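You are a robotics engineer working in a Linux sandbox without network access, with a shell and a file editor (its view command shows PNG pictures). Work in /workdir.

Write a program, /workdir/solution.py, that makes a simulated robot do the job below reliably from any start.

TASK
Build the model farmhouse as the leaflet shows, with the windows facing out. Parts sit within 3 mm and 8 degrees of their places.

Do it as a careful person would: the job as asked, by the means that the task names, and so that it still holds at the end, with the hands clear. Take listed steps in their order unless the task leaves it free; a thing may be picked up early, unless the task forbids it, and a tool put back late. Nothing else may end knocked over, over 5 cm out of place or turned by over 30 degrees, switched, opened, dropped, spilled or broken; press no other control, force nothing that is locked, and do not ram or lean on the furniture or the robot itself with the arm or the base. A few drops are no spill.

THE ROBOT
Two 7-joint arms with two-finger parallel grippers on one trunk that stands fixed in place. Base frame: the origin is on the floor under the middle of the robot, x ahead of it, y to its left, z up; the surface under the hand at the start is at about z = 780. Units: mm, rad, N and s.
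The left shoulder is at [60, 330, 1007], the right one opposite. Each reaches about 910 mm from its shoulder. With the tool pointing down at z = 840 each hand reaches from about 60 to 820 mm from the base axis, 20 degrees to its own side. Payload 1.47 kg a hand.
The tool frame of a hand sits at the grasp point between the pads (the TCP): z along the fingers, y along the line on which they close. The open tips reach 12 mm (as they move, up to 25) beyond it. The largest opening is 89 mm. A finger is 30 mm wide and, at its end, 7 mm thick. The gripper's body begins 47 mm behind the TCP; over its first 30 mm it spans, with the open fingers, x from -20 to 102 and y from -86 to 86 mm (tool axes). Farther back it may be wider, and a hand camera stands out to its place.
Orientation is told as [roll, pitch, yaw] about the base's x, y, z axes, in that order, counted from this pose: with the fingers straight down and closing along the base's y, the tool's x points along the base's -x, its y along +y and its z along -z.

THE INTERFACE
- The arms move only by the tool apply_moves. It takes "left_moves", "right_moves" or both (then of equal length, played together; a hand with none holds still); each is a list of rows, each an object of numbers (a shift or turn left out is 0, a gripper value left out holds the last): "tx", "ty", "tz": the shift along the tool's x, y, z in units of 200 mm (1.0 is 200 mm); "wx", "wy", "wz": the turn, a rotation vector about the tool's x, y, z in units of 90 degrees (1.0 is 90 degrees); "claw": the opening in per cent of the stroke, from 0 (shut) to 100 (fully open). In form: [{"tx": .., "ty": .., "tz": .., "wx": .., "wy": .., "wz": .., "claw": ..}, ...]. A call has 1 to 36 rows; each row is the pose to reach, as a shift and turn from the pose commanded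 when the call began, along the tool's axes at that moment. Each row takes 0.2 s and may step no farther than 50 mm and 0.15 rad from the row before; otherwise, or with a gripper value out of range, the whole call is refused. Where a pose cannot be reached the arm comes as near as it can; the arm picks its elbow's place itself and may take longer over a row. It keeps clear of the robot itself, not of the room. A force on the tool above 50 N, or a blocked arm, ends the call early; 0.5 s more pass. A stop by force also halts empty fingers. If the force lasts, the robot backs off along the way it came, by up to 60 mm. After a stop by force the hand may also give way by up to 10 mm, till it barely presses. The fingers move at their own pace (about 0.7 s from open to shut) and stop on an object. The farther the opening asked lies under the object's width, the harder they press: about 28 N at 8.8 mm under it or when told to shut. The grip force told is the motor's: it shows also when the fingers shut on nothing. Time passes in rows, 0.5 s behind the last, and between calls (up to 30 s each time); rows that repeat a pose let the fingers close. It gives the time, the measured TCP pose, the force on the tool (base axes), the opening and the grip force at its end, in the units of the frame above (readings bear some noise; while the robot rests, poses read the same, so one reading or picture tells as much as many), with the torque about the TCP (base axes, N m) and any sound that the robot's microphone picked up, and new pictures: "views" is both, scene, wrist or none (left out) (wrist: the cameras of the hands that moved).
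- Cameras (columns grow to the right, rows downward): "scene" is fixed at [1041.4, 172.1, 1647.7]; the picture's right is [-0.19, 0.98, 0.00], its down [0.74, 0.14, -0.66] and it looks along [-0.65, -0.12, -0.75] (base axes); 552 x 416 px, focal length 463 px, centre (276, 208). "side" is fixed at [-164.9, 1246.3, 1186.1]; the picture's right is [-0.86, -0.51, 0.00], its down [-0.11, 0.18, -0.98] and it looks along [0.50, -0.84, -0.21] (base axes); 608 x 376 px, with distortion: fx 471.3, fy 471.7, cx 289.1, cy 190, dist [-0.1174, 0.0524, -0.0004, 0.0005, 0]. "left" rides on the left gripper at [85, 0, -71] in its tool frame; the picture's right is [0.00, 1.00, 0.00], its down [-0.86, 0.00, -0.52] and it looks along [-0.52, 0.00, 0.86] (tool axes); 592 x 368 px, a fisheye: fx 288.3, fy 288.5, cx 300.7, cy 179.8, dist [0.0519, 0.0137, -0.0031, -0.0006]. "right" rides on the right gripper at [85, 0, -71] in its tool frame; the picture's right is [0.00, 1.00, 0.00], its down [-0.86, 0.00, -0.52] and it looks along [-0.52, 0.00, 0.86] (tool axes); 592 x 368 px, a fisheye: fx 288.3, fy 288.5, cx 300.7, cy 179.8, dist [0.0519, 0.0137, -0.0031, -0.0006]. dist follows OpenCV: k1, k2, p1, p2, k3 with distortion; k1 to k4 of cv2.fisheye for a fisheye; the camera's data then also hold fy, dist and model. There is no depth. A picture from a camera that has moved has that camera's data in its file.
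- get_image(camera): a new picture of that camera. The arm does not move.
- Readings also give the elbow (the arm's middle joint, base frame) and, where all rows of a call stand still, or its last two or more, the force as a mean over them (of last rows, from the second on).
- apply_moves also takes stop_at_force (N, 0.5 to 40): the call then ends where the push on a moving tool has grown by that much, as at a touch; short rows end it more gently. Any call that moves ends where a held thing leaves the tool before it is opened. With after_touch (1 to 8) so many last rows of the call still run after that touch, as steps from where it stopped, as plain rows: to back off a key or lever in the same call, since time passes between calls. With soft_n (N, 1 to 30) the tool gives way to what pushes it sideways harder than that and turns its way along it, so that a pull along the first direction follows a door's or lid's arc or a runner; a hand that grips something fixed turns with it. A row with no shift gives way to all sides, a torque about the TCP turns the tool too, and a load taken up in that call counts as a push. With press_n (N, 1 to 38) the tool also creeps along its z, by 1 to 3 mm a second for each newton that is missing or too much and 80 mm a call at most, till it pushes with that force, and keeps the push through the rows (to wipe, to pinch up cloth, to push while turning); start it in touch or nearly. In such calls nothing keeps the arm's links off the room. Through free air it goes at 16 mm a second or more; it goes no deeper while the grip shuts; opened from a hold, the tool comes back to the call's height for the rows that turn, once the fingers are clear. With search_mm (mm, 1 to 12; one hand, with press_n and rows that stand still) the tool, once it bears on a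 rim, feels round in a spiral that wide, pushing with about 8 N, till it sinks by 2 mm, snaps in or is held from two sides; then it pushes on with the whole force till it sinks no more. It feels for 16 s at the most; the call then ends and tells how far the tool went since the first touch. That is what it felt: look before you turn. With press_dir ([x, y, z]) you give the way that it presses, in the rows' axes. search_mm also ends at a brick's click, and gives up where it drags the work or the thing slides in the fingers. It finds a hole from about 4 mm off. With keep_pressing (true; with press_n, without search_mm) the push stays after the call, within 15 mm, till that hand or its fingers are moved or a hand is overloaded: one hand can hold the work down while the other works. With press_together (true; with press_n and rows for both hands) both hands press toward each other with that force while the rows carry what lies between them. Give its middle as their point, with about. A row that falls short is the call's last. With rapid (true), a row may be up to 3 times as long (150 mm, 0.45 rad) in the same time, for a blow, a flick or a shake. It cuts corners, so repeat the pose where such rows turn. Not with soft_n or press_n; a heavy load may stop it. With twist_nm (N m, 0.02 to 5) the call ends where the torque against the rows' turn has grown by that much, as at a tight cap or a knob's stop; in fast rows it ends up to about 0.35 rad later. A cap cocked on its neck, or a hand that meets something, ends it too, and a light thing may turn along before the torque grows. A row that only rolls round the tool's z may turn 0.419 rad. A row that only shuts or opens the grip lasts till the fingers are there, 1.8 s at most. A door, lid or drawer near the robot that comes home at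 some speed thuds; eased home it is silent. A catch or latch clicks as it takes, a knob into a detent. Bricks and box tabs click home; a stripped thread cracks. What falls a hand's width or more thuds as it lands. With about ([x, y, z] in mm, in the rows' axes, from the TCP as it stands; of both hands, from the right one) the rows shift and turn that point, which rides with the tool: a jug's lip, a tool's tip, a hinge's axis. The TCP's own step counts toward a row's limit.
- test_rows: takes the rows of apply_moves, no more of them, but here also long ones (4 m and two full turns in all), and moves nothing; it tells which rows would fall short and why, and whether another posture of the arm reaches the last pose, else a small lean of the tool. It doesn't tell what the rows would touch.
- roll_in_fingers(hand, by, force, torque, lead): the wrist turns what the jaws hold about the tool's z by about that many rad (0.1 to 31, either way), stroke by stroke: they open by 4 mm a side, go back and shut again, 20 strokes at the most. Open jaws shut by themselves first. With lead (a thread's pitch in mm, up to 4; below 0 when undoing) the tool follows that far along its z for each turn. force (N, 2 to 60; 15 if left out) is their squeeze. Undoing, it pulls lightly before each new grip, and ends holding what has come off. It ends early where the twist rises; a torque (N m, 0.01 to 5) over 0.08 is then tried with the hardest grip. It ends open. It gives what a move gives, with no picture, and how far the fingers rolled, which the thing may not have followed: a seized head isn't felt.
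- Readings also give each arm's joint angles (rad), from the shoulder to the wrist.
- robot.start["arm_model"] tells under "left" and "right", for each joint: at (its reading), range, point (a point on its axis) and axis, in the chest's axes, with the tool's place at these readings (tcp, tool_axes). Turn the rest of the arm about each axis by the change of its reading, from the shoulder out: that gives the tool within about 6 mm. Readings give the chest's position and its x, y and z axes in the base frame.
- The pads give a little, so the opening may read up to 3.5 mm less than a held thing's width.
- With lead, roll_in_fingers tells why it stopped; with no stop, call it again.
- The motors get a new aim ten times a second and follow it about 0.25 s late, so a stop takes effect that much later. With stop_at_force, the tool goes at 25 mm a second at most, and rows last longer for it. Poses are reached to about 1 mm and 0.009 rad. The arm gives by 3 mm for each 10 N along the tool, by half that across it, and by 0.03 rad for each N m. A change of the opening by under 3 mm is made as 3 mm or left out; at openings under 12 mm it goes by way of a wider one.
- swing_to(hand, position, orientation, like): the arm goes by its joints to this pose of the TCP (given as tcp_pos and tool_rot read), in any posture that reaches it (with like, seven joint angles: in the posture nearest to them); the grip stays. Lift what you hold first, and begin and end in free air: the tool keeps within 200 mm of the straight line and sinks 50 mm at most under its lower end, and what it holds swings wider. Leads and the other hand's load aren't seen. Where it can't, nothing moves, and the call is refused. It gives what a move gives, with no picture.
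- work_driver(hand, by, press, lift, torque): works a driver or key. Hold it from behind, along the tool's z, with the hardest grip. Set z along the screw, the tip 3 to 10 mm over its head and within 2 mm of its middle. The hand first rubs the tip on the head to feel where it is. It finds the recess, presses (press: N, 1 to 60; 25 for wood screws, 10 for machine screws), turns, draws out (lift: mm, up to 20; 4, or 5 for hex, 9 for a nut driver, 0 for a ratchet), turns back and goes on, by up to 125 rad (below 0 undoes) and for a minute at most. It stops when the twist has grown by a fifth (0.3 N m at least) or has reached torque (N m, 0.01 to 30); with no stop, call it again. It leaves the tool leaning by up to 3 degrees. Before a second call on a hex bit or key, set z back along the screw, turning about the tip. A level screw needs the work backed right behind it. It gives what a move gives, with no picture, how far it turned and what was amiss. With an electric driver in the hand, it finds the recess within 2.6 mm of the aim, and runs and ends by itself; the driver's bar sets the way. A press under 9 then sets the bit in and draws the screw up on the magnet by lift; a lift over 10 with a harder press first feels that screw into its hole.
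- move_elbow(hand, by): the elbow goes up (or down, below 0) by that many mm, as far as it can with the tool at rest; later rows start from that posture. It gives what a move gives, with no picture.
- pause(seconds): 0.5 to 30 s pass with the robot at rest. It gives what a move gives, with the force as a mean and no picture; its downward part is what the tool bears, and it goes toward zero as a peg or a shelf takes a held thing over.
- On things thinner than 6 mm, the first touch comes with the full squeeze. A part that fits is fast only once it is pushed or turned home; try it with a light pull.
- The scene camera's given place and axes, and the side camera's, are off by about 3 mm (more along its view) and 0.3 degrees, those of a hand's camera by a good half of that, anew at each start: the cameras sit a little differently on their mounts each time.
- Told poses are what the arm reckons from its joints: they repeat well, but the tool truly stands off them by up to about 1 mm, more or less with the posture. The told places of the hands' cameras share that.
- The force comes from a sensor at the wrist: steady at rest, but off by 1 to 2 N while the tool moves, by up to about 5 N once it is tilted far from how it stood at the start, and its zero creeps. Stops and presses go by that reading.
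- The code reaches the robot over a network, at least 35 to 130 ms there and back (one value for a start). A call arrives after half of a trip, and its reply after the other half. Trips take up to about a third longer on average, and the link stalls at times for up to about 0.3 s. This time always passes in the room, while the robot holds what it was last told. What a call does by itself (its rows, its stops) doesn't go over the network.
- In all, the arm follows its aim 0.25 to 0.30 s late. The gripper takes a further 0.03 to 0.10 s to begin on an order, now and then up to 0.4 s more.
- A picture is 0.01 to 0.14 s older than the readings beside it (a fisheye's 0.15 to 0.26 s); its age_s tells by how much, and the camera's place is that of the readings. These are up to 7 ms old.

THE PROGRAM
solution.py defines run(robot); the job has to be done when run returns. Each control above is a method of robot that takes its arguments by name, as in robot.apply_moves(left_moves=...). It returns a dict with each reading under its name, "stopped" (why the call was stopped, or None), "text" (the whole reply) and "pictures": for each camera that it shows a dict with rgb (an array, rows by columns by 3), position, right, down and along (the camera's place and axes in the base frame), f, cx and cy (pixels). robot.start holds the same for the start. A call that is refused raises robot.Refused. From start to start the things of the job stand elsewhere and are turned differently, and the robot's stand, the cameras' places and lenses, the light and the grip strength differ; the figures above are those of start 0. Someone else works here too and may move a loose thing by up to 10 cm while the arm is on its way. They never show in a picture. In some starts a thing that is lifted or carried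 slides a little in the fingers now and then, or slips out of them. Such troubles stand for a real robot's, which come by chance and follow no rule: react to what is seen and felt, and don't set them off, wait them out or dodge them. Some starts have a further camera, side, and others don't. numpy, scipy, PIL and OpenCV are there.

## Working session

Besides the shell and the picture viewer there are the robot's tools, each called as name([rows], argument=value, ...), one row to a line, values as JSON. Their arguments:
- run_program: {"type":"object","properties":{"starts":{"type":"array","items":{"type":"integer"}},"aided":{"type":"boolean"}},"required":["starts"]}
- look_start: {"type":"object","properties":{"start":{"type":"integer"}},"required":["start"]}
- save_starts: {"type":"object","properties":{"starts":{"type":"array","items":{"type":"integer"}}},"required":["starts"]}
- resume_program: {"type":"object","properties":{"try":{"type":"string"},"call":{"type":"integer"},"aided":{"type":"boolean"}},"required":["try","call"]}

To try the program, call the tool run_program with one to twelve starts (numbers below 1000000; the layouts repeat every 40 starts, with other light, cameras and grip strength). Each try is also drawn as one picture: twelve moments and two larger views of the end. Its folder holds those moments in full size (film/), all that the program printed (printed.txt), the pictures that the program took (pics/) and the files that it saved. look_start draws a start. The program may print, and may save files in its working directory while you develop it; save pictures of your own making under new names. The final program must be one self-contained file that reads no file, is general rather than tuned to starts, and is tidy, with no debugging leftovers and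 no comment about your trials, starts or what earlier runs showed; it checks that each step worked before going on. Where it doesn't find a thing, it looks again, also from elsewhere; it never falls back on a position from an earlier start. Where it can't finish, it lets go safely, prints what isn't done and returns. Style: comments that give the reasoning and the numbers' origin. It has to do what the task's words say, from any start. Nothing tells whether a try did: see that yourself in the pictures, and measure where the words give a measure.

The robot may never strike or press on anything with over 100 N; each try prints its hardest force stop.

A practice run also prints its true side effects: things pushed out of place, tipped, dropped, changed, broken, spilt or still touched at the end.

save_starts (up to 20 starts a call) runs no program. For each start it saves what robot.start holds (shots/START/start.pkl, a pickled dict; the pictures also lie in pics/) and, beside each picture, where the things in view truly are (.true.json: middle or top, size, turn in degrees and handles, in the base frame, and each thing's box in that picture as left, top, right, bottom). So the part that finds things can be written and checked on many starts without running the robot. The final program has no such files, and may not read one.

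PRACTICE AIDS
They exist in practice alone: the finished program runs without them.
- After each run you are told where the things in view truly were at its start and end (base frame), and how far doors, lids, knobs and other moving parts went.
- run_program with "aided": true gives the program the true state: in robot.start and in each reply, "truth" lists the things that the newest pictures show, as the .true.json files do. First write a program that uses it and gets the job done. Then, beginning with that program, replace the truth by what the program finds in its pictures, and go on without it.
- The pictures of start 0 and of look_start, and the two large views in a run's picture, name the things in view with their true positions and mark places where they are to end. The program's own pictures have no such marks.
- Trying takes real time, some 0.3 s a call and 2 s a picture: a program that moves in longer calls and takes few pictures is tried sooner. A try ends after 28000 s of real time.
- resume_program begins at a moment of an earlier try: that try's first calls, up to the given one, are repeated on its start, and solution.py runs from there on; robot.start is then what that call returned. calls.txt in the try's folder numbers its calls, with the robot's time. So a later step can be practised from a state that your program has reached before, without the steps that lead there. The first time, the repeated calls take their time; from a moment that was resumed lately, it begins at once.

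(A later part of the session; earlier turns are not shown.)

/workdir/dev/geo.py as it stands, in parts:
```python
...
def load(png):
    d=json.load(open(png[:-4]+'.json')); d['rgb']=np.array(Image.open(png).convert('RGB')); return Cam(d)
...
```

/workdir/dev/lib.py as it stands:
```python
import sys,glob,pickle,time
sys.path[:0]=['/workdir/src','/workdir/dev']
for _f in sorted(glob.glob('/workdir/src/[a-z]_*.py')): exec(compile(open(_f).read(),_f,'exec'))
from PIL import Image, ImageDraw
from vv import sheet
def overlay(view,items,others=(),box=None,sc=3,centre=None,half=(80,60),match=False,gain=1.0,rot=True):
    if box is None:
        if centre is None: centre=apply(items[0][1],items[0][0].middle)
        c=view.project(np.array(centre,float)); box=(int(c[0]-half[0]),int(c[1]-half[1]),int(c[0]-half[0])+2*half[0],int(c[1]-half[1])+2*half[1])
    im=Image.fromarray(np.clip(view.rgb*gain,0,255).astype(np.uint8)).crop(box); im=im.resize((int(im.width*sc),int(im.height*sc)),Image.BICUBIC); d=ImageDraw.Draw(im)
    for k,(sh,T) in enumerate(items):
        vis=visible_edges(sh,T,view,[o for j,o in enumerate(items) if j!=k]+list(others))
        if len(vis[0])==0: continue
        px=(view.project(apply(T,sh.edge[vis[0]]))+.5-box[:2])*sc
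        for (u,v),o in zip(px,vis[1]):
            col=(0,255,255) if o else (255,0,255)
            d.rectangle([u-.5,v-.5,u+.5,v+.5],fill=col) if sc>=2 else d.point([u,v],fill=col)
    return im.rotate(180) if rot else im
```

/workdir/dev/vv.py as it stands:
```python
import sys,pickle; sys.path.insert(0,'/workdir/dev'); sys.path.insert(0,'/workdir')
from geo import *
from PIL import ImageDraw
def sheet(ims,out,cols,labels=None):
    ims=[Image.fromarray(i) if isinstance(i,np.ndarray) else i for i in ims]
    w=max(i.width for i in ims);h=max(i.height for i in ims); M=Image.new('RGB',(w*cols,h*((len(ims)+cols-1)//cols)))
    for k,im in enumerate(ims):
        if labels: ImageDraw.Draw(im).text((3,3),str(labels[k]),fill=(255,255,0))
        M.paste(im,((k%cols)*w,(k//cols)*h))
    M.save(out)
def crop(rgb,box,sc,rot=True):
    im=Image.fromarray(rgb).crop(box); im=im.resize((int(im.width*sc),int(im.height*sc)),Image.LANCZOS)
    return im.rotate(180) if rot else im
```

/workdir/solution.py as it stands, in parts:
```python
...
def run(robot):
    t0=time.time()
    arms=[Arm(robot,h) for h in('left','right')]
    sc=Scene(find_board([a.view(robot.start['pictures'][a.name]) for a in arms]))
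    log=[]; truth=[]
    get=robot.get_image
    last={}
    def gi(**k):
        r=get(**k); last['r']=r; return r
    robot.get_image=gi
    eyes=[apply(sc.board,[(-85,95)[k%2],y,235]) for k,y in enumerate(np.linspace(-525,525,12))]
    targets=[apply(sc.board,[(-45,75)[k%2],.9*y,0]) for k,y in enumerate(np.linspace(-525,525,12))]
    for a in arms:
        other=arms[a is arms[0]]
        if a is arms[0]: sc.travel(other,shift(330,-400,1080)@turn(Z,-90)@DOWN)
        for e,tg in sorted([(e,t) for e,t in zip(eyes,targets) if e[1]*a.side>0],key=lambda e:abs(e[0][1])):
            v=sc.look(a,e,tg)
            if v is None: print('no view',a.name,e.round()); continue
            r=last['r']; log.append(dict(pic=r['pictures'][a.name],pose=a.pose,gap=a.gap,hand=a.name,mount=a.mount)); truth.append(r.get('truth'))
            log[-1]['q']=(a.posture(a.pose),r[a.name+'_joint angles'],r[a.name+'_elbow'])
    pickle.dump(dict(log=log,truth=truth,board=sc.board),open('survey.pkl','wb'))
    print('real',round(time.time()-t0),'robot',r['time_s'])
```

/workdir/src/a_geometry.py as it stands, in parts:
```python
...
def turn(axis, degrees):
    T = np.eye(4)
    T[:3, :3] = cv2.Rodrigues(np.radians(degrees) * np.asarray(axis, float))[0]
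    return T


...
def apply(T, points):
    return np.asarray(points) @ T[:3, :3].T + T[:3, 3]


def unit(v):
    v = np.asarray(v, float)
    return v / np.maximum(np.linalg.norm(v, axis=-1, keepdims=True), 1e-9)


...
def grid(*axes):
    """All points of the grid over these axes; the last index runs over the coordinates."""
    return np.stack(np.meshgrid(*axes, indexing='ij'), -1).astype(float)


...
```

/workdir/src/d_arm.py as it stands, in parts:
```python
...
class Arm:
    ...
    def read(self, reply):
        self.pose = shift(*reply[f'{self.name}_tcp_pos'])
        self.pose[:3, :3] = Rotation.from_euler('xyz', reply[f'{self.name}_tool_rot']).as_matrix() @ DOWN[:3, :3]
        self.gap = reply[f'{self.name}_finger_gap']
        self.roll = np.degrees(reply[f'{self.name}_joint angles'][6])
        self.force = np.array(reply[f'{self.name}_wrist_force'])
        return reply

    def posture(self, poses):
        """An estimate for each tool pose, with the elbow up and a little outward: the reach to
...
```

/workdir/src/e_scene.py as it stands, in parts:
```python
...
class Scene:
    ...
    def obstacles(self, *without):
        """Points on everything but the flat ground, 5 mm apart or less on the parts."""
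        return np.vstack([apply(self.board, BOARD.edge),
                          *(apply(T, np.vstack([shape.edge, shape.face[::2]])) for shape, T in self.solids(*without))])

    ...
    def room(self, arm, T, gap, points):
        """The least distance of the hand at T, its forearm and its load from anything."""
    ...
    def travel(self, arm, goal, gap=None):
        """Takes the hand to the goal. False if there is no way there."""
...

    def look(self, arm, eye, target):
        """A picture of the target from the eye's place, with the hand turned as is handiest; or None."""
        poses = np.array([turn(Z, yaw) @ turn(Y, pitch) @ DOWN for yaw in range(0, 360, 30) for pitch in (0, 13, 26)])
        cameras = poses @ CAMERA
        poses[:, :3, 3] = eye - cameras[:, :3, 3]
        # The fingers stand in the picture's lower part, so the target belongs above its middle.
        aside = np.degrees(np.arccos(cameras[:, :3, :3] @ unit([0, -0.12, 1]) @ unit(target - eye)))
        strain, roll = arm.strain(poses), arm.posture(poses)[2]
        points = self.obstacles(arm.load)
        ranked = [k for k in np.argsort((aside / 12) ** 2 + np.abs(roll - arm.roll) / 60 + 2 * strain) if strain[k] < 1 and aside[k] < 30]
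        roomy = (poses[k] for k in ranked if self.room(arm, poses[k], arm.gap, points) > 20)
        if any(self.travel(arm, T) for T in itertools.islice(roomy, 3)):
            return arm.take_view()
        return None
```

run_program(starts=[3,11], aided=true)

```text
start 3: the program ran to its end; ended at 35 s after 26 calls; force stops 0; side effects: none; picture: runs/009_start3/film.png
truly, at the start (base frame, mm): farmhouse base middle [701.0, -100.0, 817.0], turned -90.0 degrees; model balcony middle [568.0, -219.0, 800.0], turned -156.0 degrees; model water trough middle [788.0, -331.0, 798.0], turned -178.0 degrees; long beam middle [612.0, 335.0, 798.0], turned 0.0 degrees; long beam middle [612.0, 294.0, 798.0], turned 0.0 degrees; short beam middle [612.0, 171.0, 798.0], turned 0.0 degrees; short beam middle [588.0, -54.0, 798.0], turned -109.0 degrees; window beam middle [721.0, 285.0, 798.0], turned -90.0 degrees; window beam middle [721.0, 120.0, 798.0], turned -90.0 degrees; short beam middle [616.0, 58.0, 798.0], turned 47.0 degrees; short beam middle [540.0, -5.0, 798.0], turned -89.0 degrees; long beam middle [612.0, 253.0, 798.0], turned 0.0 degrees; long beam middle [612.0, 212.0, 798.0], turned 0.0 degrees; short beam middle [783.0, 336.0, 798.0], turned -80.0 degrees; short beam middle [770.0, 120.0, 798.0], turned -90.0 degrees; model gable middle [565.0, -475.0, 809.0], turned -90.0 degrees
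truly, at the end (base frame, mm): farmhouse base middle [701.0, -100.0, 817.0], turned -90.0 degrees; model balcony middle [568.0, -219.0, 800.0], turned -156.0 degrees; model water trough middle [788.0, -331.0, 798.0], turned -178.0 degrees; long beam middle [612.0, 335.0, 798.0], turned 0.0 degrees; long beam middle [612.0, 294.0, 798.0], turned 0.0 degrees; short beam middle [612.0, 171.0, 798.0], turned 0.0 degrees; short beam middle [588.0, -54.0, 798.0], turned -109.0 degrees; window beam middle [721.0, 285.0, 798.0], turned -90.0 degrees; window beam middle [721.0, 120.0, 798.0], turned -90.0 degrees; short beam middle [616.0, 58.0, 798.0], turned 47.0 degrees; short beam middle [540.0, -5.0, 798.0], turned -89.0 degrees; long beam middle [612.0, 253.0, 798.0], turned 0.0 degrees; long beam middle [612.0, 212.0, 798.0], turned 0.0 degrees; short beam middle [783.0, 336.0, 798.0], turned -80.0 degrees; short beam middle [770.0, 120.0, 798.0], turned -90.0 degrees; model gable middle [565.0, -475.0, 809.0], turned -90.0 degrees
real 32 robot 35.4

start 11: the program ran to its end; ended at 37 s after 26 calls; force stops 0; side effects: none; picture: runs/009_start11/film.png
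truly, at the start (base frame, mm): farmhouse base middle [401.0, -50.0, 817.0], turned -90.0 degrees; model balcony middle [278.0, -109.0, 800.0], turned 72.0 degrees; model water trough middle [332.0, -214.0, 798.0], turned -126.0 degrees; long beam middle [312.0, 385.0, 798.0], turned 0.0 degrees; long beam middle [312.0, 344.0, 798.0], turned 0.0 degrees; short beam middle [312.0, 221.0, 798.0], turned 0.0 degrees; short beam middle [241.0, 17.0, 798.0], turned 96.0 degrees; window beam middle [485.0, 351.0, 798.0], turned 6.0 degrees; window beam middle [421.0, 170.0, 798.0], turned -90.0 degrees; short beam middle [312.0, 139.0, 798.0], turned 0.0 degrees; short beam middle [312.0, 98.0, 798.0], turned 0.0 degrees; long beam middle [312.0, 303.0, 798.0], turned 0.0 degrees; long beam middle [312.0, 262.0, 798.0], turned 0.0 degrees; short beam middle [493.0, 429.0, 787.0], turned -169.0 degrees; short beam middle [470.0, 143.0, 798.0], turned 101.0 degrees; model gable middle [252.0, -342.0, 809.0], turned 93.0 degrees
truly, at the end (base frame, mm): farmhouse base middle [401.0, -50.0, 817.0], turned -90.0 degrees; model balcony middle [278.0, -109.0, 800.0], turned 72.0 degrees; model water trough middle [332.0, -214.0, 798.0], turned -126.0 degrees; long beam middle [312.0, 385.0, 798.0], turned 0.0 degrees; long beam middle [312.0, 344.0, 798.0], turned 0.0 degrees; short beam middle [312.0, 221.0, 798.0], turned 0.0 degrees; short beam middle [241.0, 17.0, 798.0], turned 96.0 degrees; window beam middle [485.0, 351.0, 798.0], turned 6.0 degrees; window beam middle [421.0, 170.0, 798.0], turned -90.0 degrees; short beam middle [312.0, 139.0, 798.0], turned 0.0 degrees; short beam middle [312.0, 98.0, 798.0], turned 0.0 degrees; long beam middle [312.0, 303.0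, 798.0], turned 0.0 degrees; long beam middle [312.0, 262.0, 798.0], turned 0.0 degrees; short beam middle [493.0, 429.0, 787.0], turned -169.0 degrees; short beam middle [470.0, 143.0, 798.0], turned 101.0 degrees; model gable middle [252.0, -342.0, 809.0], turned 93.0 degrees
real 33 robot 36.5
```

```bash
cd /workdir; ls -la --time-style=full-iso runs/009*/survey.pkl; cat > /tmp/t6.py <<'EOF'
import sys,time; sys.path.insert(0,'/workdir/dev')
from lib import *
D=pickle.load(open('runs/009_start11/survey.pkl','rb'))
for l in D['log']:
    (sp,b,ro,w,e),q,el=l['q']; print(l['hand'],l['pose'][:3,3].round(),np.round([sp,b,ro]),np.degrees(q)[[5,6]].round(),(np.array(el)-e).round())
print(D['truth'][7][:2])
sheet([l['pic']['rgb'] for l in D['log']],'pics/m1.png',3)
EOF
python /tmp/t6.py
```

```text
-rw-r--r-- 1 agent agent 7882294 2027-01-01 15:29:28.927900822 +0000 runs/009_start11/survey.pkl
-rw-r--r-- 1 agent agent 7882294 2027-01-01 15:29:27.939703751 +0000 runs/009_start3/survey.pkl
left [461. 139. 923.] [289.  43. -81.] [ 45. -87.] [ -9. -30.   7.]
left [336. 218. 935.] [ 332.   68. -124.] [  70. -116.] [ 21.  46. -19.]
left [480. 322. 923.] [ 211.   71. -125.] [  71. -123.] [-1. 15. -5.]
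left [298. 416. 923.] [ 329.   78. -143.] [  80. -127.] [-33.  84. -40.]
left [454. 520. 922.] [ 200.   71. -125.] [  70. -116.] [-23.  38. -16.]
right [339. -40. 935.] [ 264.   61. -106.] [  61. -112.] [-22.  24.   5.]
right [ 464. -143.  923.] [288.  43. -82.] [ 46. -91.] [-13.  42.   8.]
right [ 344. -230.  935.] [ 328.   69. -126.] [  70. -121.] [ 13. -31. -11.]
right [ 467. -335.  922.] [ 272.   57. -105.] [  58. -106.] [2. 6. 2.]
right [ 288. -432.  923.] [ 363.   73. -128.] [  74. -105.] [ -61. -103.  -57.]
right [ 449. -518.  924.] [ 258.   56. -103.] [ 55. -96.] [-21. -31. -12.]
right [ 252. -601.  922.] [ 345.   59. -112.] [ 56. -82.] [-130.  -64.  -55.]
[{'name': 'farmhouse base', 'centre': [401.0, -50.0, 817.0], 'size': [196.0, 148.0, 57.0], 'yaw': -90.0, 'tilt': 0, 'foot_top_z': [789.0, 846.0]}, {'name': 'model balcony', 'centre': [278.0, -109.0, 800.0], 'size': [72.0, 22.0, 22.0], 'yaw': 72.0, 'tilt': 0, 'foot_top_z': [789.0, 811.0]}]
```

View /workdir/pics/m1.png

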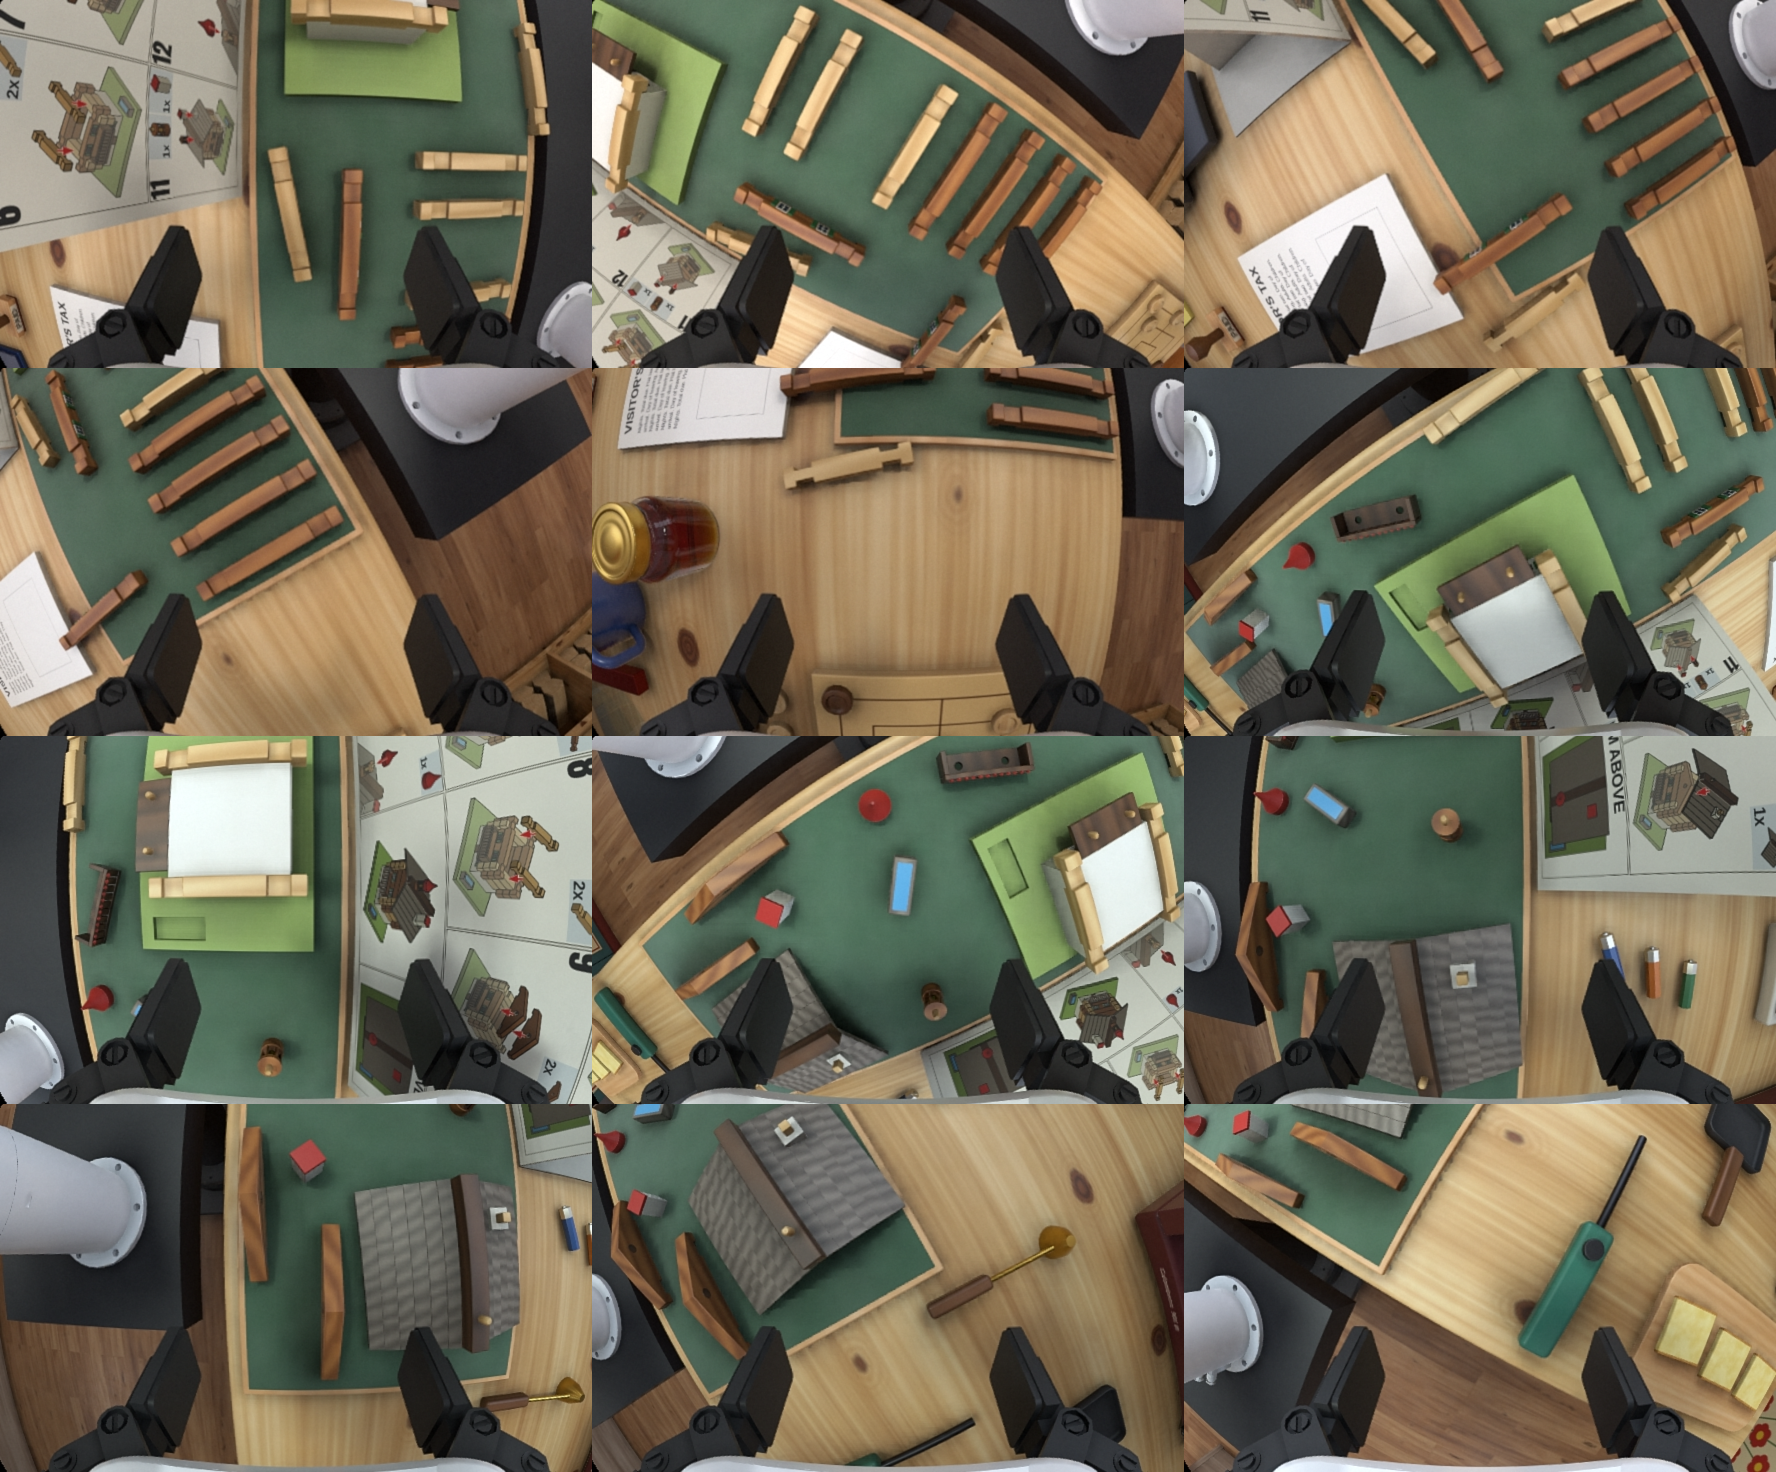

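```bash
cd /workdir; python - <<'EOF'
s=open('src/e_scene.py').read()
a=s.index("    def look(")
s=s[:a]+'''    def look(self, arm, eye, targets):
        """A picture from the eye's place, with the hand turned to show most of the targets; or None."""
        poses = np.array([turn(Z, yaw) @ turn(Y, pitch) @ DOWN for yaw in range(0, 360, 30) for pitch in (0, 13, 26)])
        cameras = poses @ CAMERA
        poses[:, :3, 3] = eye - cameras[:, :3, 3]
        # The picture spans 56 degrees to either side and 36 up and down; the fingers fill its lower part.
        aside, below = np.degrees(np.arcsin(unit(targets - eye) @ cameras[:, :3, :2])).transpose(2, 0, 1)
        shown = ((np.abs(aside) < 50) & (below > -30) & (below < 20)).mean(1)
        strain, roll = arm.strain(poses), arm.posture(poses)[2]
        points = self.obstacles(arm.load)
        ranked = [k for k in np.argsort(np.abs(roll - arm.roll) / 90 + 2 * strain - 10 * shown) if strain[k] < 1 and shown[k] > 0.3]
        roomy = (poses[k] for k in ranked if self.room(arm, poses[k], arm.gap, points) > 20)
        return arm.view if any(self.travel(arm, T, look=True) for T in itertools.islice(roomy, 3)) else None
'''
open('src/e_scene.py','w').write(s)
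s=open('solution.py').read()
a=s.index("    eyes="); b=s.index("    for a in arms:")
s=s[:a]+'''    eyes=[apply(sc.board,[(-80,90)[k%2],y,235]) for k,y in enumerate(np.linspace(-490,490,12))]
    field=apply(sc.board,grid(np.linspace(-140,190,8),np.linspace(-540,540,25),0).reshape(-1,3))
    targets=[field[np.linalg.norm(field-e,axis=1)<340] for e in eyes]
'''+s[b:]
open('solution.py','w').write(s)
EOF
```

```text
(no output)
```

run_program(starts=[1,2,3,6,11,17,19,22,24,26], aided=true)

```text
start 1: the program ran to its end; ended at 52 s after 26 calls; force stops 0; side effects: none; picture: runs/010_start1/film.png
truly, at the start (base frame, mm): farmhouse base middle [447.0, -143.0, 817.0], turned -90.0 degrees; model balcony middle [435.0, -332.0, 800.0], turned 111.0 degrees; model water trough middle [295.0, -74.0, 798.0], turned 148.0 degrees; long beam middle [358.0, 292.0, 798.0], turned 0.0 degrees; long beam middle [358.0, 251.0, 798.0], turned 0.0 degrees; short beam middle [358.0, 128.0, 798.0], turned 0.0 degrees; short beam middle [358.0, 87.0, 798.0], turned 0.0 degrees; window beam middle [467.0, 242.0, 798.0], turned -90.0 degrees; window beam middle [451.0, 93.0, 798.0], turned -98.0 degrees; short beam middle [358.0, 46.0, 798.0], turned 0.0 degrees; short beam middle [358.0, 5.0, 798.0], turned 0.0 degrees; long beam middle [572.0, 293.0, 787.0], turned -84.0 degrees; long beam middle [358.0, 169.0, 798.0], turned 0.0 degrees; short beam middle [558.0, 172.0, 798.0], turned 173.0 degrees; short beam middle [518.0, 29.0, 798.0], turned -72.0 degrees; model gable middle [311.0, -518.0, 809.0], turned -90.0 degrees
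truly, at the end (base frame, mm): farmhouse base middle [447.0, -143.0, 817.0], turned -90.0 degrees; model balcony middle [435.0, -332.0, 800.0], turned 111.0 degrees; model water trough middle [295.0, -74.0, 798.0], turned 148.0 degrees; long beam middle [358.0, 292.0, 798.0], turned 0.0 degrees; long beam middle [358.0, 251.0, 798.0], turned 0.0 degrees; short beam middle [358.0, 128.0, 798.0], turned 0.0 degrees; short beam middle [358.0, 87.0, 798.0], turned 0.0 degrees; window beam middle [467.0, 242.0, 798.0], turned -90.0 degrees; window beam middle [451.0, 93.0, 798.0], turned -98.0 degrees; short beam middle [358.0, 46.0, 798.0], turned 0.0 degrees; short beam middle [358.0, 5.0, 798.0], turned 0.0 degrees; long beam middle [572.0, 293.0, 787.0], turned -84.0 degrees; long beam middle [358.0, 169.0, 798.0], turned 0.0 degrees; short beam middle [558.0, 172.0, 798.0], turned 173.0 degrees; short beam middle [518.0, 29.0, 798.0], turned -72.0 degrees; model gable middle [311.0, -518.0, 809.0], turned -90.0 degrees
real 44 robot 51.5

start 2: the program ran to its end; ended at 56 s after 26 calls; force stops 0; side effects: none; picture: runs/010_start2/film.png
truly, at the start (base frame, mm): farmhouse base middle [451.0, -100.0, 817.0], turned -90.0 degrees; model balcony middle [287.0, -271.0, 800.0], turned 87.0 degrees; model water trough middle [309.0, -189.0, 798.0], turned -150.0 degrees; long beam middle [362.0, 335.0, 798.0], turned 0.0 degrees; long beam middle [362.0, 294.0, 798.0], turned 0.0 degrees; short beam middle [362.0, 171.0, 798.0], turned 0.0 degrees; short beam middle [362.0, 130.0, 798.0], turned 0.0 degrees; window beam middle [471.0, 285.0, 798.0], turned -90.0 degrees; window beam middle [471.0, 103.0, 798.0], turned 91.0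 degrees; short beam middle [362.0, 89.0, 798.0], turned 0.0 degrees; short beam middle [362.0, 48.0, 798.0], turned 0.0 degrees; long beam middle [362.0, 253.0, 798.0], turned 0.0 degrees; long beam middle [362.0, 212.0, 798.0], turned 0.0 degrees; short beam middle [552.0, 268.0, 798.0], turned -70.0 degrees; short beam middle [520.0, 120.0, 798.0], turned -90.0 degrees; model gable middle [315.0, -475.0, 809.0], turned -90.0 degrees
truly, at the end (base frame, mm): farmhouse base middle [451.0, -100.0, 817.0], turned -90.0 degrees; model balcony middle [287.0, -271.0, 800.0], turned 87.0 degrees; model water trough middle [309.0, -189.0, 798.0], turned -150.0 degrees; long beam middle [362.0, 335.0, 798.0], turned 0.0 degrees; long beam middle [362.0, 294.0, 798.0], turned 0.0 degrees; short beam middle [362.0, 171.0, 798.0], turned 0.0 degrees; short beam middle [362.0, 130.0, 798.0], turned 0.0 degrees; window beam middle [471.0, 285.0, 798.0], turned -90.0 degrees; window beam middle [471.0, 103.0, 798.0], turned 91.0 degrees; short beam middle [362.0, 89.0, 798.0], turned 0.0 degrees; short beam middle [362.0, 48.0, 798.0], turned 0.0 degrees; long beam middle [362.0, 253.0, 798.0], turned 0.0 degrees; long beam middle [362.0, 212.0, 798.0], turned 0.0 degrees; short beam middle [552.0, 268.0, 798.0], turned -70.0 degrees; short beam middle [520.0, 120.0, 798.0], turned -90.0 degrees; model gable middle [315.0, -475.0, 809.0], turned -90.0 degrees
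real 46 robot 56.4

start 3: the program ran to its end; ended at 49 s after 26 calls; force stops 0; side effects: none; picture: runs/010_start3/film.png
truly, at the start (base frame, mm): farmhouse base middle [701.0, -100.0, 817.0], turned -90.0 degrees; model balcony middle [568.0, -219.0, 800.0], turned -156.0 degrees; model water trough middle [788.0, -331.0, 798.0], turned -178.0 degrees; long beam middle [612.0, 335.0, 798.0], turned 0.0 degrees; long beam middle [612.0, 294.0, 798.0], turned 0.0 degrees; short beam middle [612.0, 171.0, 798.0], turned 0.0 degrees; short beam middle [588.0, -54.0, 798.0], turned -109.0 degrees; window beam middle [721.0, 285.0, 798.0], turned -90.0 degrees; window beam middle [721.0, 120.0, 798.0], turned -90.0 degrees; short beam middle [616.0, 58.0, 798.0], turned 47.0 degrees; short beam middle [540.0, -5.0, 798.0], turned -89.0 degrees; long beam middle [612.0, 253.0, 798.0], turned 0.0 degrees; long beam middle [612.0, 212.0, 798.0], turned 0.0 degrees; short beam middle [783.0, 336.0, 798.0], turned -80.0 degrees; short beam middle [770.0, 120.0, 798.0], turned -90.0 degrees; model gable middle [565.0, -475.0, 809.0], turned -90.0 degrees
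truly, at the end (base frame, mm): farmhouse base middle [701.0, -100.0, 817.0], turned -90.0 degrees; model balcony middle [568.0, -219.0, 800.0], turned -156.0 degrees; model water trough middle [788.0, -331.0, 798.0], turned -178.0 degrees; long beam middle [612.0, 335.0, 798.0], turned 0.0 degrees; long beam middle [612.0, 294.0, 798.0], turned 0.0 degrees; short beam middle [612.0, 171.0, 798.0], turned 0.0 degrees; short beam middle [588.0, -54.0, 798.0], turned -109.0 degrees; window beam middle [721.0, 285.0, 798.0], turned -90.0 degrees; window beam middle [721.0, 120.0, 798.0], turned -90.0 degrees; short beam middle [616.0, 58.0, 798.0], turned 47.0 degrees; short beam middle [540.0, -5.0, 798.0], turned -89.0 degrees; long beam middle [612.0, 253.0, 798.0], turned 0.0 degrees; long beam middle [612.0, 212.0, 798.0], turned 0.0 degrees; short beam middle [783.0, 336.0, 798.0], turned -80.0 degrees; short beam middle [770.0, 120.0, 798.0], turned -90.0 degrees; model gable middle [565.0, -475.0, 809.0], turned -90.0 degrees
real 42 robot 49.4

start 6: the program ran to its end; ended at 55 s after 26 calls; force stops 0; side effects: none; picture: runs/010_start6/film.png
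truly, at the start (base frame, mm): farmhouse base middle [443.0, 64.0, 817.0], turned -90.0 degrees; model balcony middle [302.0, 121.0, 800.0], turned 172.0 degrees; model water trough middle [310.0, -284.0, 798.0], turned 175.0 degrees; long beam middle [352.0, 498.0, 798.0], turned 0.0 degrees; long beam middle [352.0, 457.0, 798.0], turned 0.0 degrees; short beam middle [353.0, 334.0, 798.0], turned 0.0 degrees; short beam middle [330.0, 288.0, 798.0], turned 172.0 degrees; window beam middle [461.0, 449.0, 798.0], turned -90.0 degrees; window beam middle [462.0, 284.0, 798.0], turned -90.0 degrees; short beam middle [353.0, 252.0, 798.0], turned 0.0 degrees; short beam middle [353.0, 211.0, 798.0], turned 0.0 degrees; long beam middle [352.0, 416.0, 798.0], turned 0.0 degrees; long beam middle [352.0, 375.0, 798.0], turned 0.0 degrees; short beam middle [536.0, 460.0, 798.0], turned 149.0 degrees; short beam middle [536.0, 310.0, 798.0], turned -19.0 degrees; model gable middle [444.0, -428.0, 787.0], turned -175.0 degrees
truly, at the end (base frame, mm): farmhouse base middle [443.0, 64.0, 817.0], turned -90.0 degrees; model balcony middle [302.0, 121.0, 800.0], turned 172.0 degrees; model water trough middle [310.0, -284.0, 798.0], turned 175.0 degrees; long beam middle [352.0, 498.0, 798.0], turned 0.0 degrees; long beam middle [352.0, 457.0, 798.0], turned 0.0 degrees; short beam middle [353.0, 334.0, 798.0], turned 0.0 degrees; short beam middle [330.0, 288.0, 798.0], turned 172.0 degrees; window beam middle [461.0, 449.0, 798.0], turned -90.0 degrees; window beam middle [462.0, 284.0, 798.0], turned -90.0 degrees; short beam middle [353.0, 252.0, 798.0], turned 0.0 degrees; short beam middle [353.0, 211.0, 798.0], turned 0.0 degrees; long beam middle [352.0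, 416.0, 798.0], turned 0.0 degrees; long beam middle [352.0, 375.0, 798.0], turned 0.0 degrees; short beam middle [536.0, 460.0, 798.0], turned 149.0 degrees; short beam middle [536.0, 310.0, 798.0], turned -19.0 degrees; model gable middle [444.0, -428.0, 787.0], turned -175.0 degrees
real 45 robot 55.4

start 11: the program ran to its end; ended at 55 s after 26 calls; force stops 0; side effects: none; picture: runs/010_start11/film.png
truly, at the start (base frame, mm): farmhouse base middle [401.0, -50.0, 817.0], turned -90.0 degrees; model balcony middle [278.0, -109.0, 800.0], turned 72.0 degrees; model water trough middle [332.0, -214.0, 798.0], turned -126.0 degrees; long beam middle [312.0, 385.0, 798.0], turned 0.0 degrees; long beam middle [312.0, 344.0, 798.0], turned 0.0 degrees; short beam middle [312.0, 221.0, 798.0], turned 0.0 degrees; short beam middle [241.0, 17.0, 798.0], turned 96.0 degrees; window beam middle [485.0, 351.0, 798.0], turned 6.0 degrees; window beam middle [421.0, 170.0, 798.0], turned -90.0 degrees; short beam middle [312.0, 139.0, 798.0], turned 0.0 degrees; short beam middle [312.0, 98.0, 798.0], turned 0.0 degrees; long beam middle [312.0, 303.0, 798.0], turned 0.0 degrees; long beam middle [312.0, 262.0, 798.0], turned 0.0 degrees; short beam middle [493.0, 429.0, 787.0], turned -169.0 degrees; short beam middle [470.0, 143.0, 798.0], turned 101.0 degrees; model gable middle [252.0, -342.0, 809.0], turned 93.0 degrees
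truly, at the end (base frame, mm): farmhouse base middle [401.0, -50.0, 817.0], turned -90.0 degrees; model balcony middle [278.0, -109.0, 800.0], turned 72.0 degrees; model water trough middle [332.0, -214.0, 798.0], turned -126.0 degrees; long beam middle [312.0, 385.0, 798.0], turned 0.0 degrees; long beam middle [312.0, 344.0, 798.0], turned 0.0 degrees; short beam middle [312.0, 221.0, 798.0], turned 0.0 degrees; short beam middle [241.0, 17.0, 798.0], turned 96.0 degrees; window beam middle [485.0, 351.0, 798.0], turned 6.0 degrees; window beam middle [421.0, 170.0, 798.0], turned -90.0 degrees; short beam middle [312.0, 139.0, 798.0], turned 0.0 degrees; short beam middle [312.0, 98.0, 798.0], turned 0.0 degrees; long beam middle [312.0, 303.0, 798.0], turned 0.0 degrees; long beam middle [312.0, 262.0, 798.0], turned 0.0 degrees; short beam middle [493.0, 429.0, 787.0], turned -169.0 degrees; short beam middle [470.0, 143.0, 798.0], turned 101.0 degrees; model gable middle [252.0, -342.0, 809.0], turned 93.0 degrees
real 45 robot 54.9

start 17: the program ran to its end; ended at 58 s after 26 calls; force stops 0; side effects: none; picture: runs/010_start17/film.png
truly, at the start (base frame, mm): farmhouse base middle [551.0, -100.0, 817.0], turned -90.0 degrees; model balcony middle [414.0, -74.0, 800.0], turned 78.0 degrees; model water trough middle [624.0, -329.0, 798.0], turned -99.0 degrees; long beam middle [486.0, 342.0, 798.0], turned 11.0 degrees; long beam middle [394.0, 358.0, 798.0], turned 87.0 degrees; short beam middle [462.0, 171.0, 798.0], turned 0.0 degrees; short beam middle [462.0, 130.0, 798.0], turned 0.0 degrees; window beam middle [571.0, 285.0, 798.0], turned -90.0 degrees; window beam middle [571.0, 120.0, 798.0], turned -90.0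 degrees; short beam middle [462.0, 89.0, 798.0], turned 0.0 degrees; short beam middle [462.0, 48.0, 798.0], turned 0.0 degrees; long beam middle [462.0, 253.0, 798.0], turned 0.0 degrees; long beam middle [462.0, 212.0, 798.0], turned 0.0 degrees; short beam middle [676.0, 275.0, 787.0], turned 93.0 degrees; short beam middle [472.0, 296.0, 798.0], turned -176.0 degrees; model gable middle [415.0, -475.0, 809.0], turned -90.0 degrees
truly, at the end (base frame, mm): farmhouse base middle [551.0, -100.0, 817.0], turned -90.0 degrees; model balcony middle [414.0, -74.0, 800.0], turned 78.0 degrees; model water trough middle [624.0, -329.0, 798.0], turned -99.0 degrees; long beam middle [486.0, 342.0, 798.0], turned 11.0 degrees; long beam middle [394.0, 358.0, 798.0], turned 87.0 degrees; short beam middle [462.0, 171.0, 798.0], turned 0.0 degrees; short beam middle [462.0, 130.0, 798.0], turned 0.0 degrees; window beam middle [571.0, 285.0, 798.0], turned -90.0 degrees; window beam middle [571.0, 120.0, 798.0], turned -90.0 degrees; short beam middle [462.0, 89.0, 798.0], turned 0.0 degrees; short beam middle [462.0, 48.0, 798.0], turned 0.0 degrees; long beam middle [462.0, 253.0, 798.0], turned 0.0 degrees; long beam middle [462.0, 212.0, 798.0], turned 0.0 degrees; short beam middle [676.0, 275.0, 787.0], turned 93.0 degrees; short beam middle [472.0, 296.0, 798.0], turned -176.0 degrees; model gable middle [415.0, -475.0, 809.0], turned -90.0 degrees
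real 46 robot 58.3

start 19: the program ran to its end; ended at 59 s after 26 calls; force stops 0; side effects: none; picture: runs/010_start19/film.png
truly, at the start (base frame, mm): farmhouse base middle [545.0, -80.0, 817.0], turned -91.0 degrees; model balcony middle [407.0, -144.0, 800.0], turned -120.0 degrees; model water trough middle [530.0, -282.0, 798.0], turned -173.0 degrees; long beam middle [460.0, 356.0, 798.0], turned -1.0 degrees; long beam middle [459.0, 315.0, 798.0], turned -1.0 degrees; short beam middle [458.0, 192.0, 798.0], turned -1.0 degrees; short beam middle [458.0, 151.0, 798.0], turned -1.0 degrees; window beam middle [560.0, 324.0, 798.0], turned 76.0 degrees; window beam middle [567.0, 140.0, 798.0], turned -91.0 degrees; short beam middle [648.0, 237.0, 798.0], turned 19.0 degrees; short beam middle [457.0, 69.0, 798.0], turned -1.0 degrees; long beam middle [459.0, 274.0, 798.0], turned -1.0 degrees; long beam middle [458.0, 233.0, 798.0], turned -1.0 degrees; short beam middle [656.0, 345.0, 798.0], turned -17.0 degrees; short beam middle [616.0, 140.0, 798.0], turned -91.0 degrees; model gable middle [405.0, -454.0, 809.0], turned -91.0 degrees
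truly, at the end (base frame, mm): farmhouse base middle [545.0, -80.0, 817.0], turned -91.0 degrees; model balcony middle [407.0, -144.0, 800.0], turned -120.0 degrees; model water trough middle [530.0, -282.0, 798.0], turned -173.0 degrees; long beam middle [460.0, 356.0, 798.0], turned -1.0 degrees; long beam middle [459.0, 315.0, 798.0], turned -1.0 degrees; short beam middle [458.0, 192.0, 798.0], turned -1.0 degrees; short beam middle [458.0, 151.0, 798.0], turned -1.0 degrees; window beam middle [560.0, 324.0, 798.0], turned 76.0 degrees; window beam middle [567.0, 140.0, 798.0], turned -91.0 degrees; short beam middle [648.0, 237.0, 798.0], turned 19.0 degrees; short beam middle [457.0, 69.0, 798.0], turned -1.0 degrees; long beam middle [459.0, 274.0, 798.0], turned -1.0 degrees; long beam middle [458.0, 233.0, 798.0], turned -1.0 degrees; short beam middle [656.0, 345.0, 798.0], turned -17.0 degrees; short beam middle [616.0, 140.0, 798.0], turned -91.0 degrees; model gable middle [405.0, -454.0, 809.0], turned -91.0 degrees
real 48 robot 59.0

start 22: the program ran to its end; ended at 53 s after 26 calls; force stops 0; side effects: none; picture: runs/010_start22/film.png
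truly, at the start (base frame, mm): farmhouse base middle [483.0, -167.0, 817.0], turned -90.0 degrees; model balcony middle [375.0, -285.0, 800.0], turned -90.0 degrees; model water trough middle [475.0, -357.0, 798.0], turned -100.0 degrees; long beam middle [423.0, 246.0, 798.0], turned -177.0 degrees; long beam middle [412.0, 294.0, 798.0], turned 0.0 degrees; short beam middle [426.0, 189.0, 798.0], turned -27.0 degrees; short beam middle [412.0, 130.0, 798.0], turned 0.0 degrees; window beam middle [521.0, 285.0, 798.0], turned -90.0 degrees; window beam middle [521.0, 120.0, 798.0], turned -90.0 degrees; short beam middle [385.0, 366.0, 796.0], turned -17.0 degrees; short beam middle [412.0, 48.0, 798.0], turned 0.0 degrees; long beam middle [597.0, 207.0, 798.0], turned 90.0 degrees; long beam middle [407.0, 83.0, 798.0], turned 172.0 degrees; short beam middle [570.0, 285.0, 798.0], turned -90.0 degrees; short beam middle [570.0, 120.0, 798.0], turned -90.0 degrees; model gable middle [338.0, -326.0, 809.0], turned 95.0 degrees
truly, at the end (base frame, mm): farmhouse base middle [483.0, -167.0, 817.0], turned -90.0 degrees; model balcony middle [375.0, -285.0, 800.0], turned -90.0 degrees; model water trough middle [475.0, -357.0, 798.0], turned -100.0 degrees; long beam middle [423.0, 246.0, 798.0], turned -177.0 degrees; long beam middle [412.0, 294.0, 798.0], turned 0.0 degrees; short beam middle [426.0, 189.0, 798.0], turned -27.0 degrees; short beam middle [412.0, 130.0, 798.0], turned 0.0 degrees; window beam middle [521.0, 285.0, 798.0], turned -90.0 degrees; window beam middle [521.0, 120.0, 798.0], turned -90.0 degrees; short beam middle [385.0, 366.0, 796.0], turned -17.0 degrees; short beam middle [412.0, 48.0, 798.0], turned 0.0 degrees; long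 beam middle [597.0, 207.0, 798.0], turned 90.0 degrees; long beam middle [407.0, 83.0, 798.0], turned 172.0 degrees; short beam middle [570.0, 285.0, 798.0], turned -90.0 degrees; short beam middle [570.0, 120.0, 798.0], turned -90.0 degrees; model gable middle [338.0, -326.0, 809.0], turned 95.0 degrees
real 43 robot 53.1

start 24: the program ran to its end; ended at 47 s after 26 calls; force stops 0; side effects: none; picture: runs/010_start24/film.png
truly, at the start (base frame, mm): farmhouse base middle [401.0, 0.0, 817.0], turned -90.0 degrees; model balcony middle [280.0, -236.0, 800.0], turned -97.0 degrees; model water trough middle [415.0, -249.0, 798.0], turned -22.0 degrees; long beam middle [509.0, 448.0, 797.0], turned -155.0 degrees; long beam middle [312.0, 394.0, 798.0], turned 0.0 degrees; short beam middle [312.0, 271.0, 798.0], turned 0.0 degrees; short beam middle [312.0, 230.0, 798.0], turned 0.0 degrees; window beam middle [368.0, 436.0, 798.0], turned 178.0 degrees; window beam middle [421.0, 220.0, 798.0], turned -90.0 degrees; short beam middle [312.0, 189.0, 798.0], turned 0.0 degrees; short beam middle [280.0, 115.0, 798.0], turned -75.0 degrees; long beam middle [312.0, 353.0, 798.0], turned 0.0 degrees; long beam middle [312.0, 312.0, 798.0], turned 0.0 degrees; short beam middle [524.0, 311.0, 787.0], turned -88.0 degrees; short beam middle [470.0, 220.0, 798.0], turned -90.0 degrees; model gable middle [265.0, -375.0, 809.0], turned -90.0 degrees
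truly, at the end (base frame, mm): farmhouse base middle [401.0, 0.0, 817.0], turned -90.0 degrees; model balcony middle [280.0, -236.0, 800.0], turned -97.0 degrees; model water trough middle [415.0, -249.0, 798.0], turned -22.0 degrees; long beam middle [509.0, 448.0, 797.0], turned -155.0 degrees; long beam middle [312.0, 394.0, 798.0], turned 0.0 degrees; short beam middle [312.0, 271.0, 798.0], turned 0.0 degrees; short beam middle [312.0, 230.0, 798.0], turned 0.0 degrees; window beam middle [368.0, 436.0, 798.0], turned 178.0 degrees; window beam middle [421.0, 220.0, 798.0], turned -90.0 degrees; short beam middle [312.0, 189.0, 798.0], turned 0.0 degrees; short beam middle [280.0, 115.0, 798.0], turned -75.0 degrees; long beam middle [312.0, 353.0, 798.0], turned 0.0 degrees; long beam middle [312.0, 312.0, 798.0], turned 0.0 degrees; short beam middle [524.0, 311.0, 787.0], turned -88.0 degrees; short beam middle [470.0, 220.0, 798.0], turned -90.0 degrees; model gable middle [265.0, -375.0, 809.0], turned -90.0 degrees
real 40 robot 47.1

start 26: the program ran to its end; ended at 54 s after 26 calls; force stops 0; side effects: none; picture: runs/010_start26/film.png
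truly, at the start (base frame, mm): farmhouse base middle [401.0, -100.0, 817.0], turned -90.0 degrees; model balcony middle [274.0, -242.0, 800.0], turned -60.0 degrees; model water trough middle [371.0, -238.0, 798.0], turned -80.0 degrees; long beam middle [311.0, 371.0, 795.0], turned -161.0 degrees; long beam middle [312.0, 294.0, 798.0], turned 0.0 degrees; short beam middle [419.0, 97.0, 798.0], turned -86.0 degrees; short beam middle [312.0, 130.0, 798.0], turned 0.0 degrees; window beam middle [421.0, 285.0, 798.0], turned -90.0 degrees; window beam middle [515.0, 278.0, 798.0], turned -12.0 degrees; short beam middle [268.0, 60.0, 798.0], turned 45.0 degrees; short beam middle [275.0, -138.0, 798.0], turned 70.0 degrees; long beam middle [312.0, 253.0, 798.0], turned 0.0 degrees; long beam middle [312.0, 212.0, 798.0], turned 0.0 degrees; short beam middle [504.0, 189.0, 798.0], turned 92.0 degrees; short beam middle [470.0, 120.0, 798.0], turned -90.0 degrees; model gable middle [288.0, -504.0, 809.0], turned 114.0 degrees
truly, at the end (base frame, mm): farmhouse base middle [401.0, -100.0, 817.0], turned -90.0 degrees; model balcony middle [274.0, -242.0, 800.0], turned -60.0 degrees; model water trough middle [371.0, -238.0, 798.0], turned -80.0 degrees; long beam middle [311.0, 371.0, 795.0], turned -161.0 degrees; long beam middle [312.0, 294.0, 798.0], turned 0.0 degrees; short beam middle [419.0, 97.0, 798.0], turned -86.0 degrees; short beam middle [312.0, 130.0, 798.0], turned 0.0 degrees; window beam middle [421.0, 285.0, 798.0], turned -90.0 degrees; window beam middle [515.0, 278.0, 798.0], turned -12.0 degrees; short beam middle [268.0, 60.0, 798.0], turned 45.0 degrees; short beam middle [275.0, -138.0, 798.0], turned 70.0 degrees; long beam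 middle [312.0, 253.0, 798.0], turned 0.0 degrees; long beam middle [312.0, 212.0, 798.0], turned 0.0 degrees; short beam middle [504.0, 189.0, 798.0], turned 92.0 degrees; short beam middle [470.0, 120.0, 798.0], turned -90.0 degrees; model gable middle [288.0, -504.0, 809.0], turned 114.0 degrees
real 46 robot 54.2
```

```bash
cd /workdir; ls -la --time-style=full-iso runs/010*/survey.pkl | cut -c30-
```

```text
300 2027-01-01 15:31:05.087861394 +0000 runs/010_start1/survey.pkl
294 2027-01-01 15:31:06.174783215 +0000 runs/010_start11/survey.pkl
294 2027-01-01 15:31:06.818190637 +0000 runs/010_start17/survey.pkl
294 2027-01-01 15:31:29.037328973 +0000 runs/010_start19/survey.pkl
294 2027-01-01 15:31:22.983221354 +0000 runs/010_start2/survey.pkl
294 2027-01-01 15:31:40.329467120 +0000 runs/010_start22/survey.pkl
288 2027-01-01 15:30:58.307861146 +0000 runs/010_start24/survey.pkl
294 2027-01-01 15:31:26.057213950 +0000 runs/010_start26/survey.pkl
294 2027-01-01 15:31:22.592844067 +0000 runs/010_start3/survey.pkl
282 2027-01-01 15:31:44.926406726 +0000 runs/010_start6/survey.pkl
```

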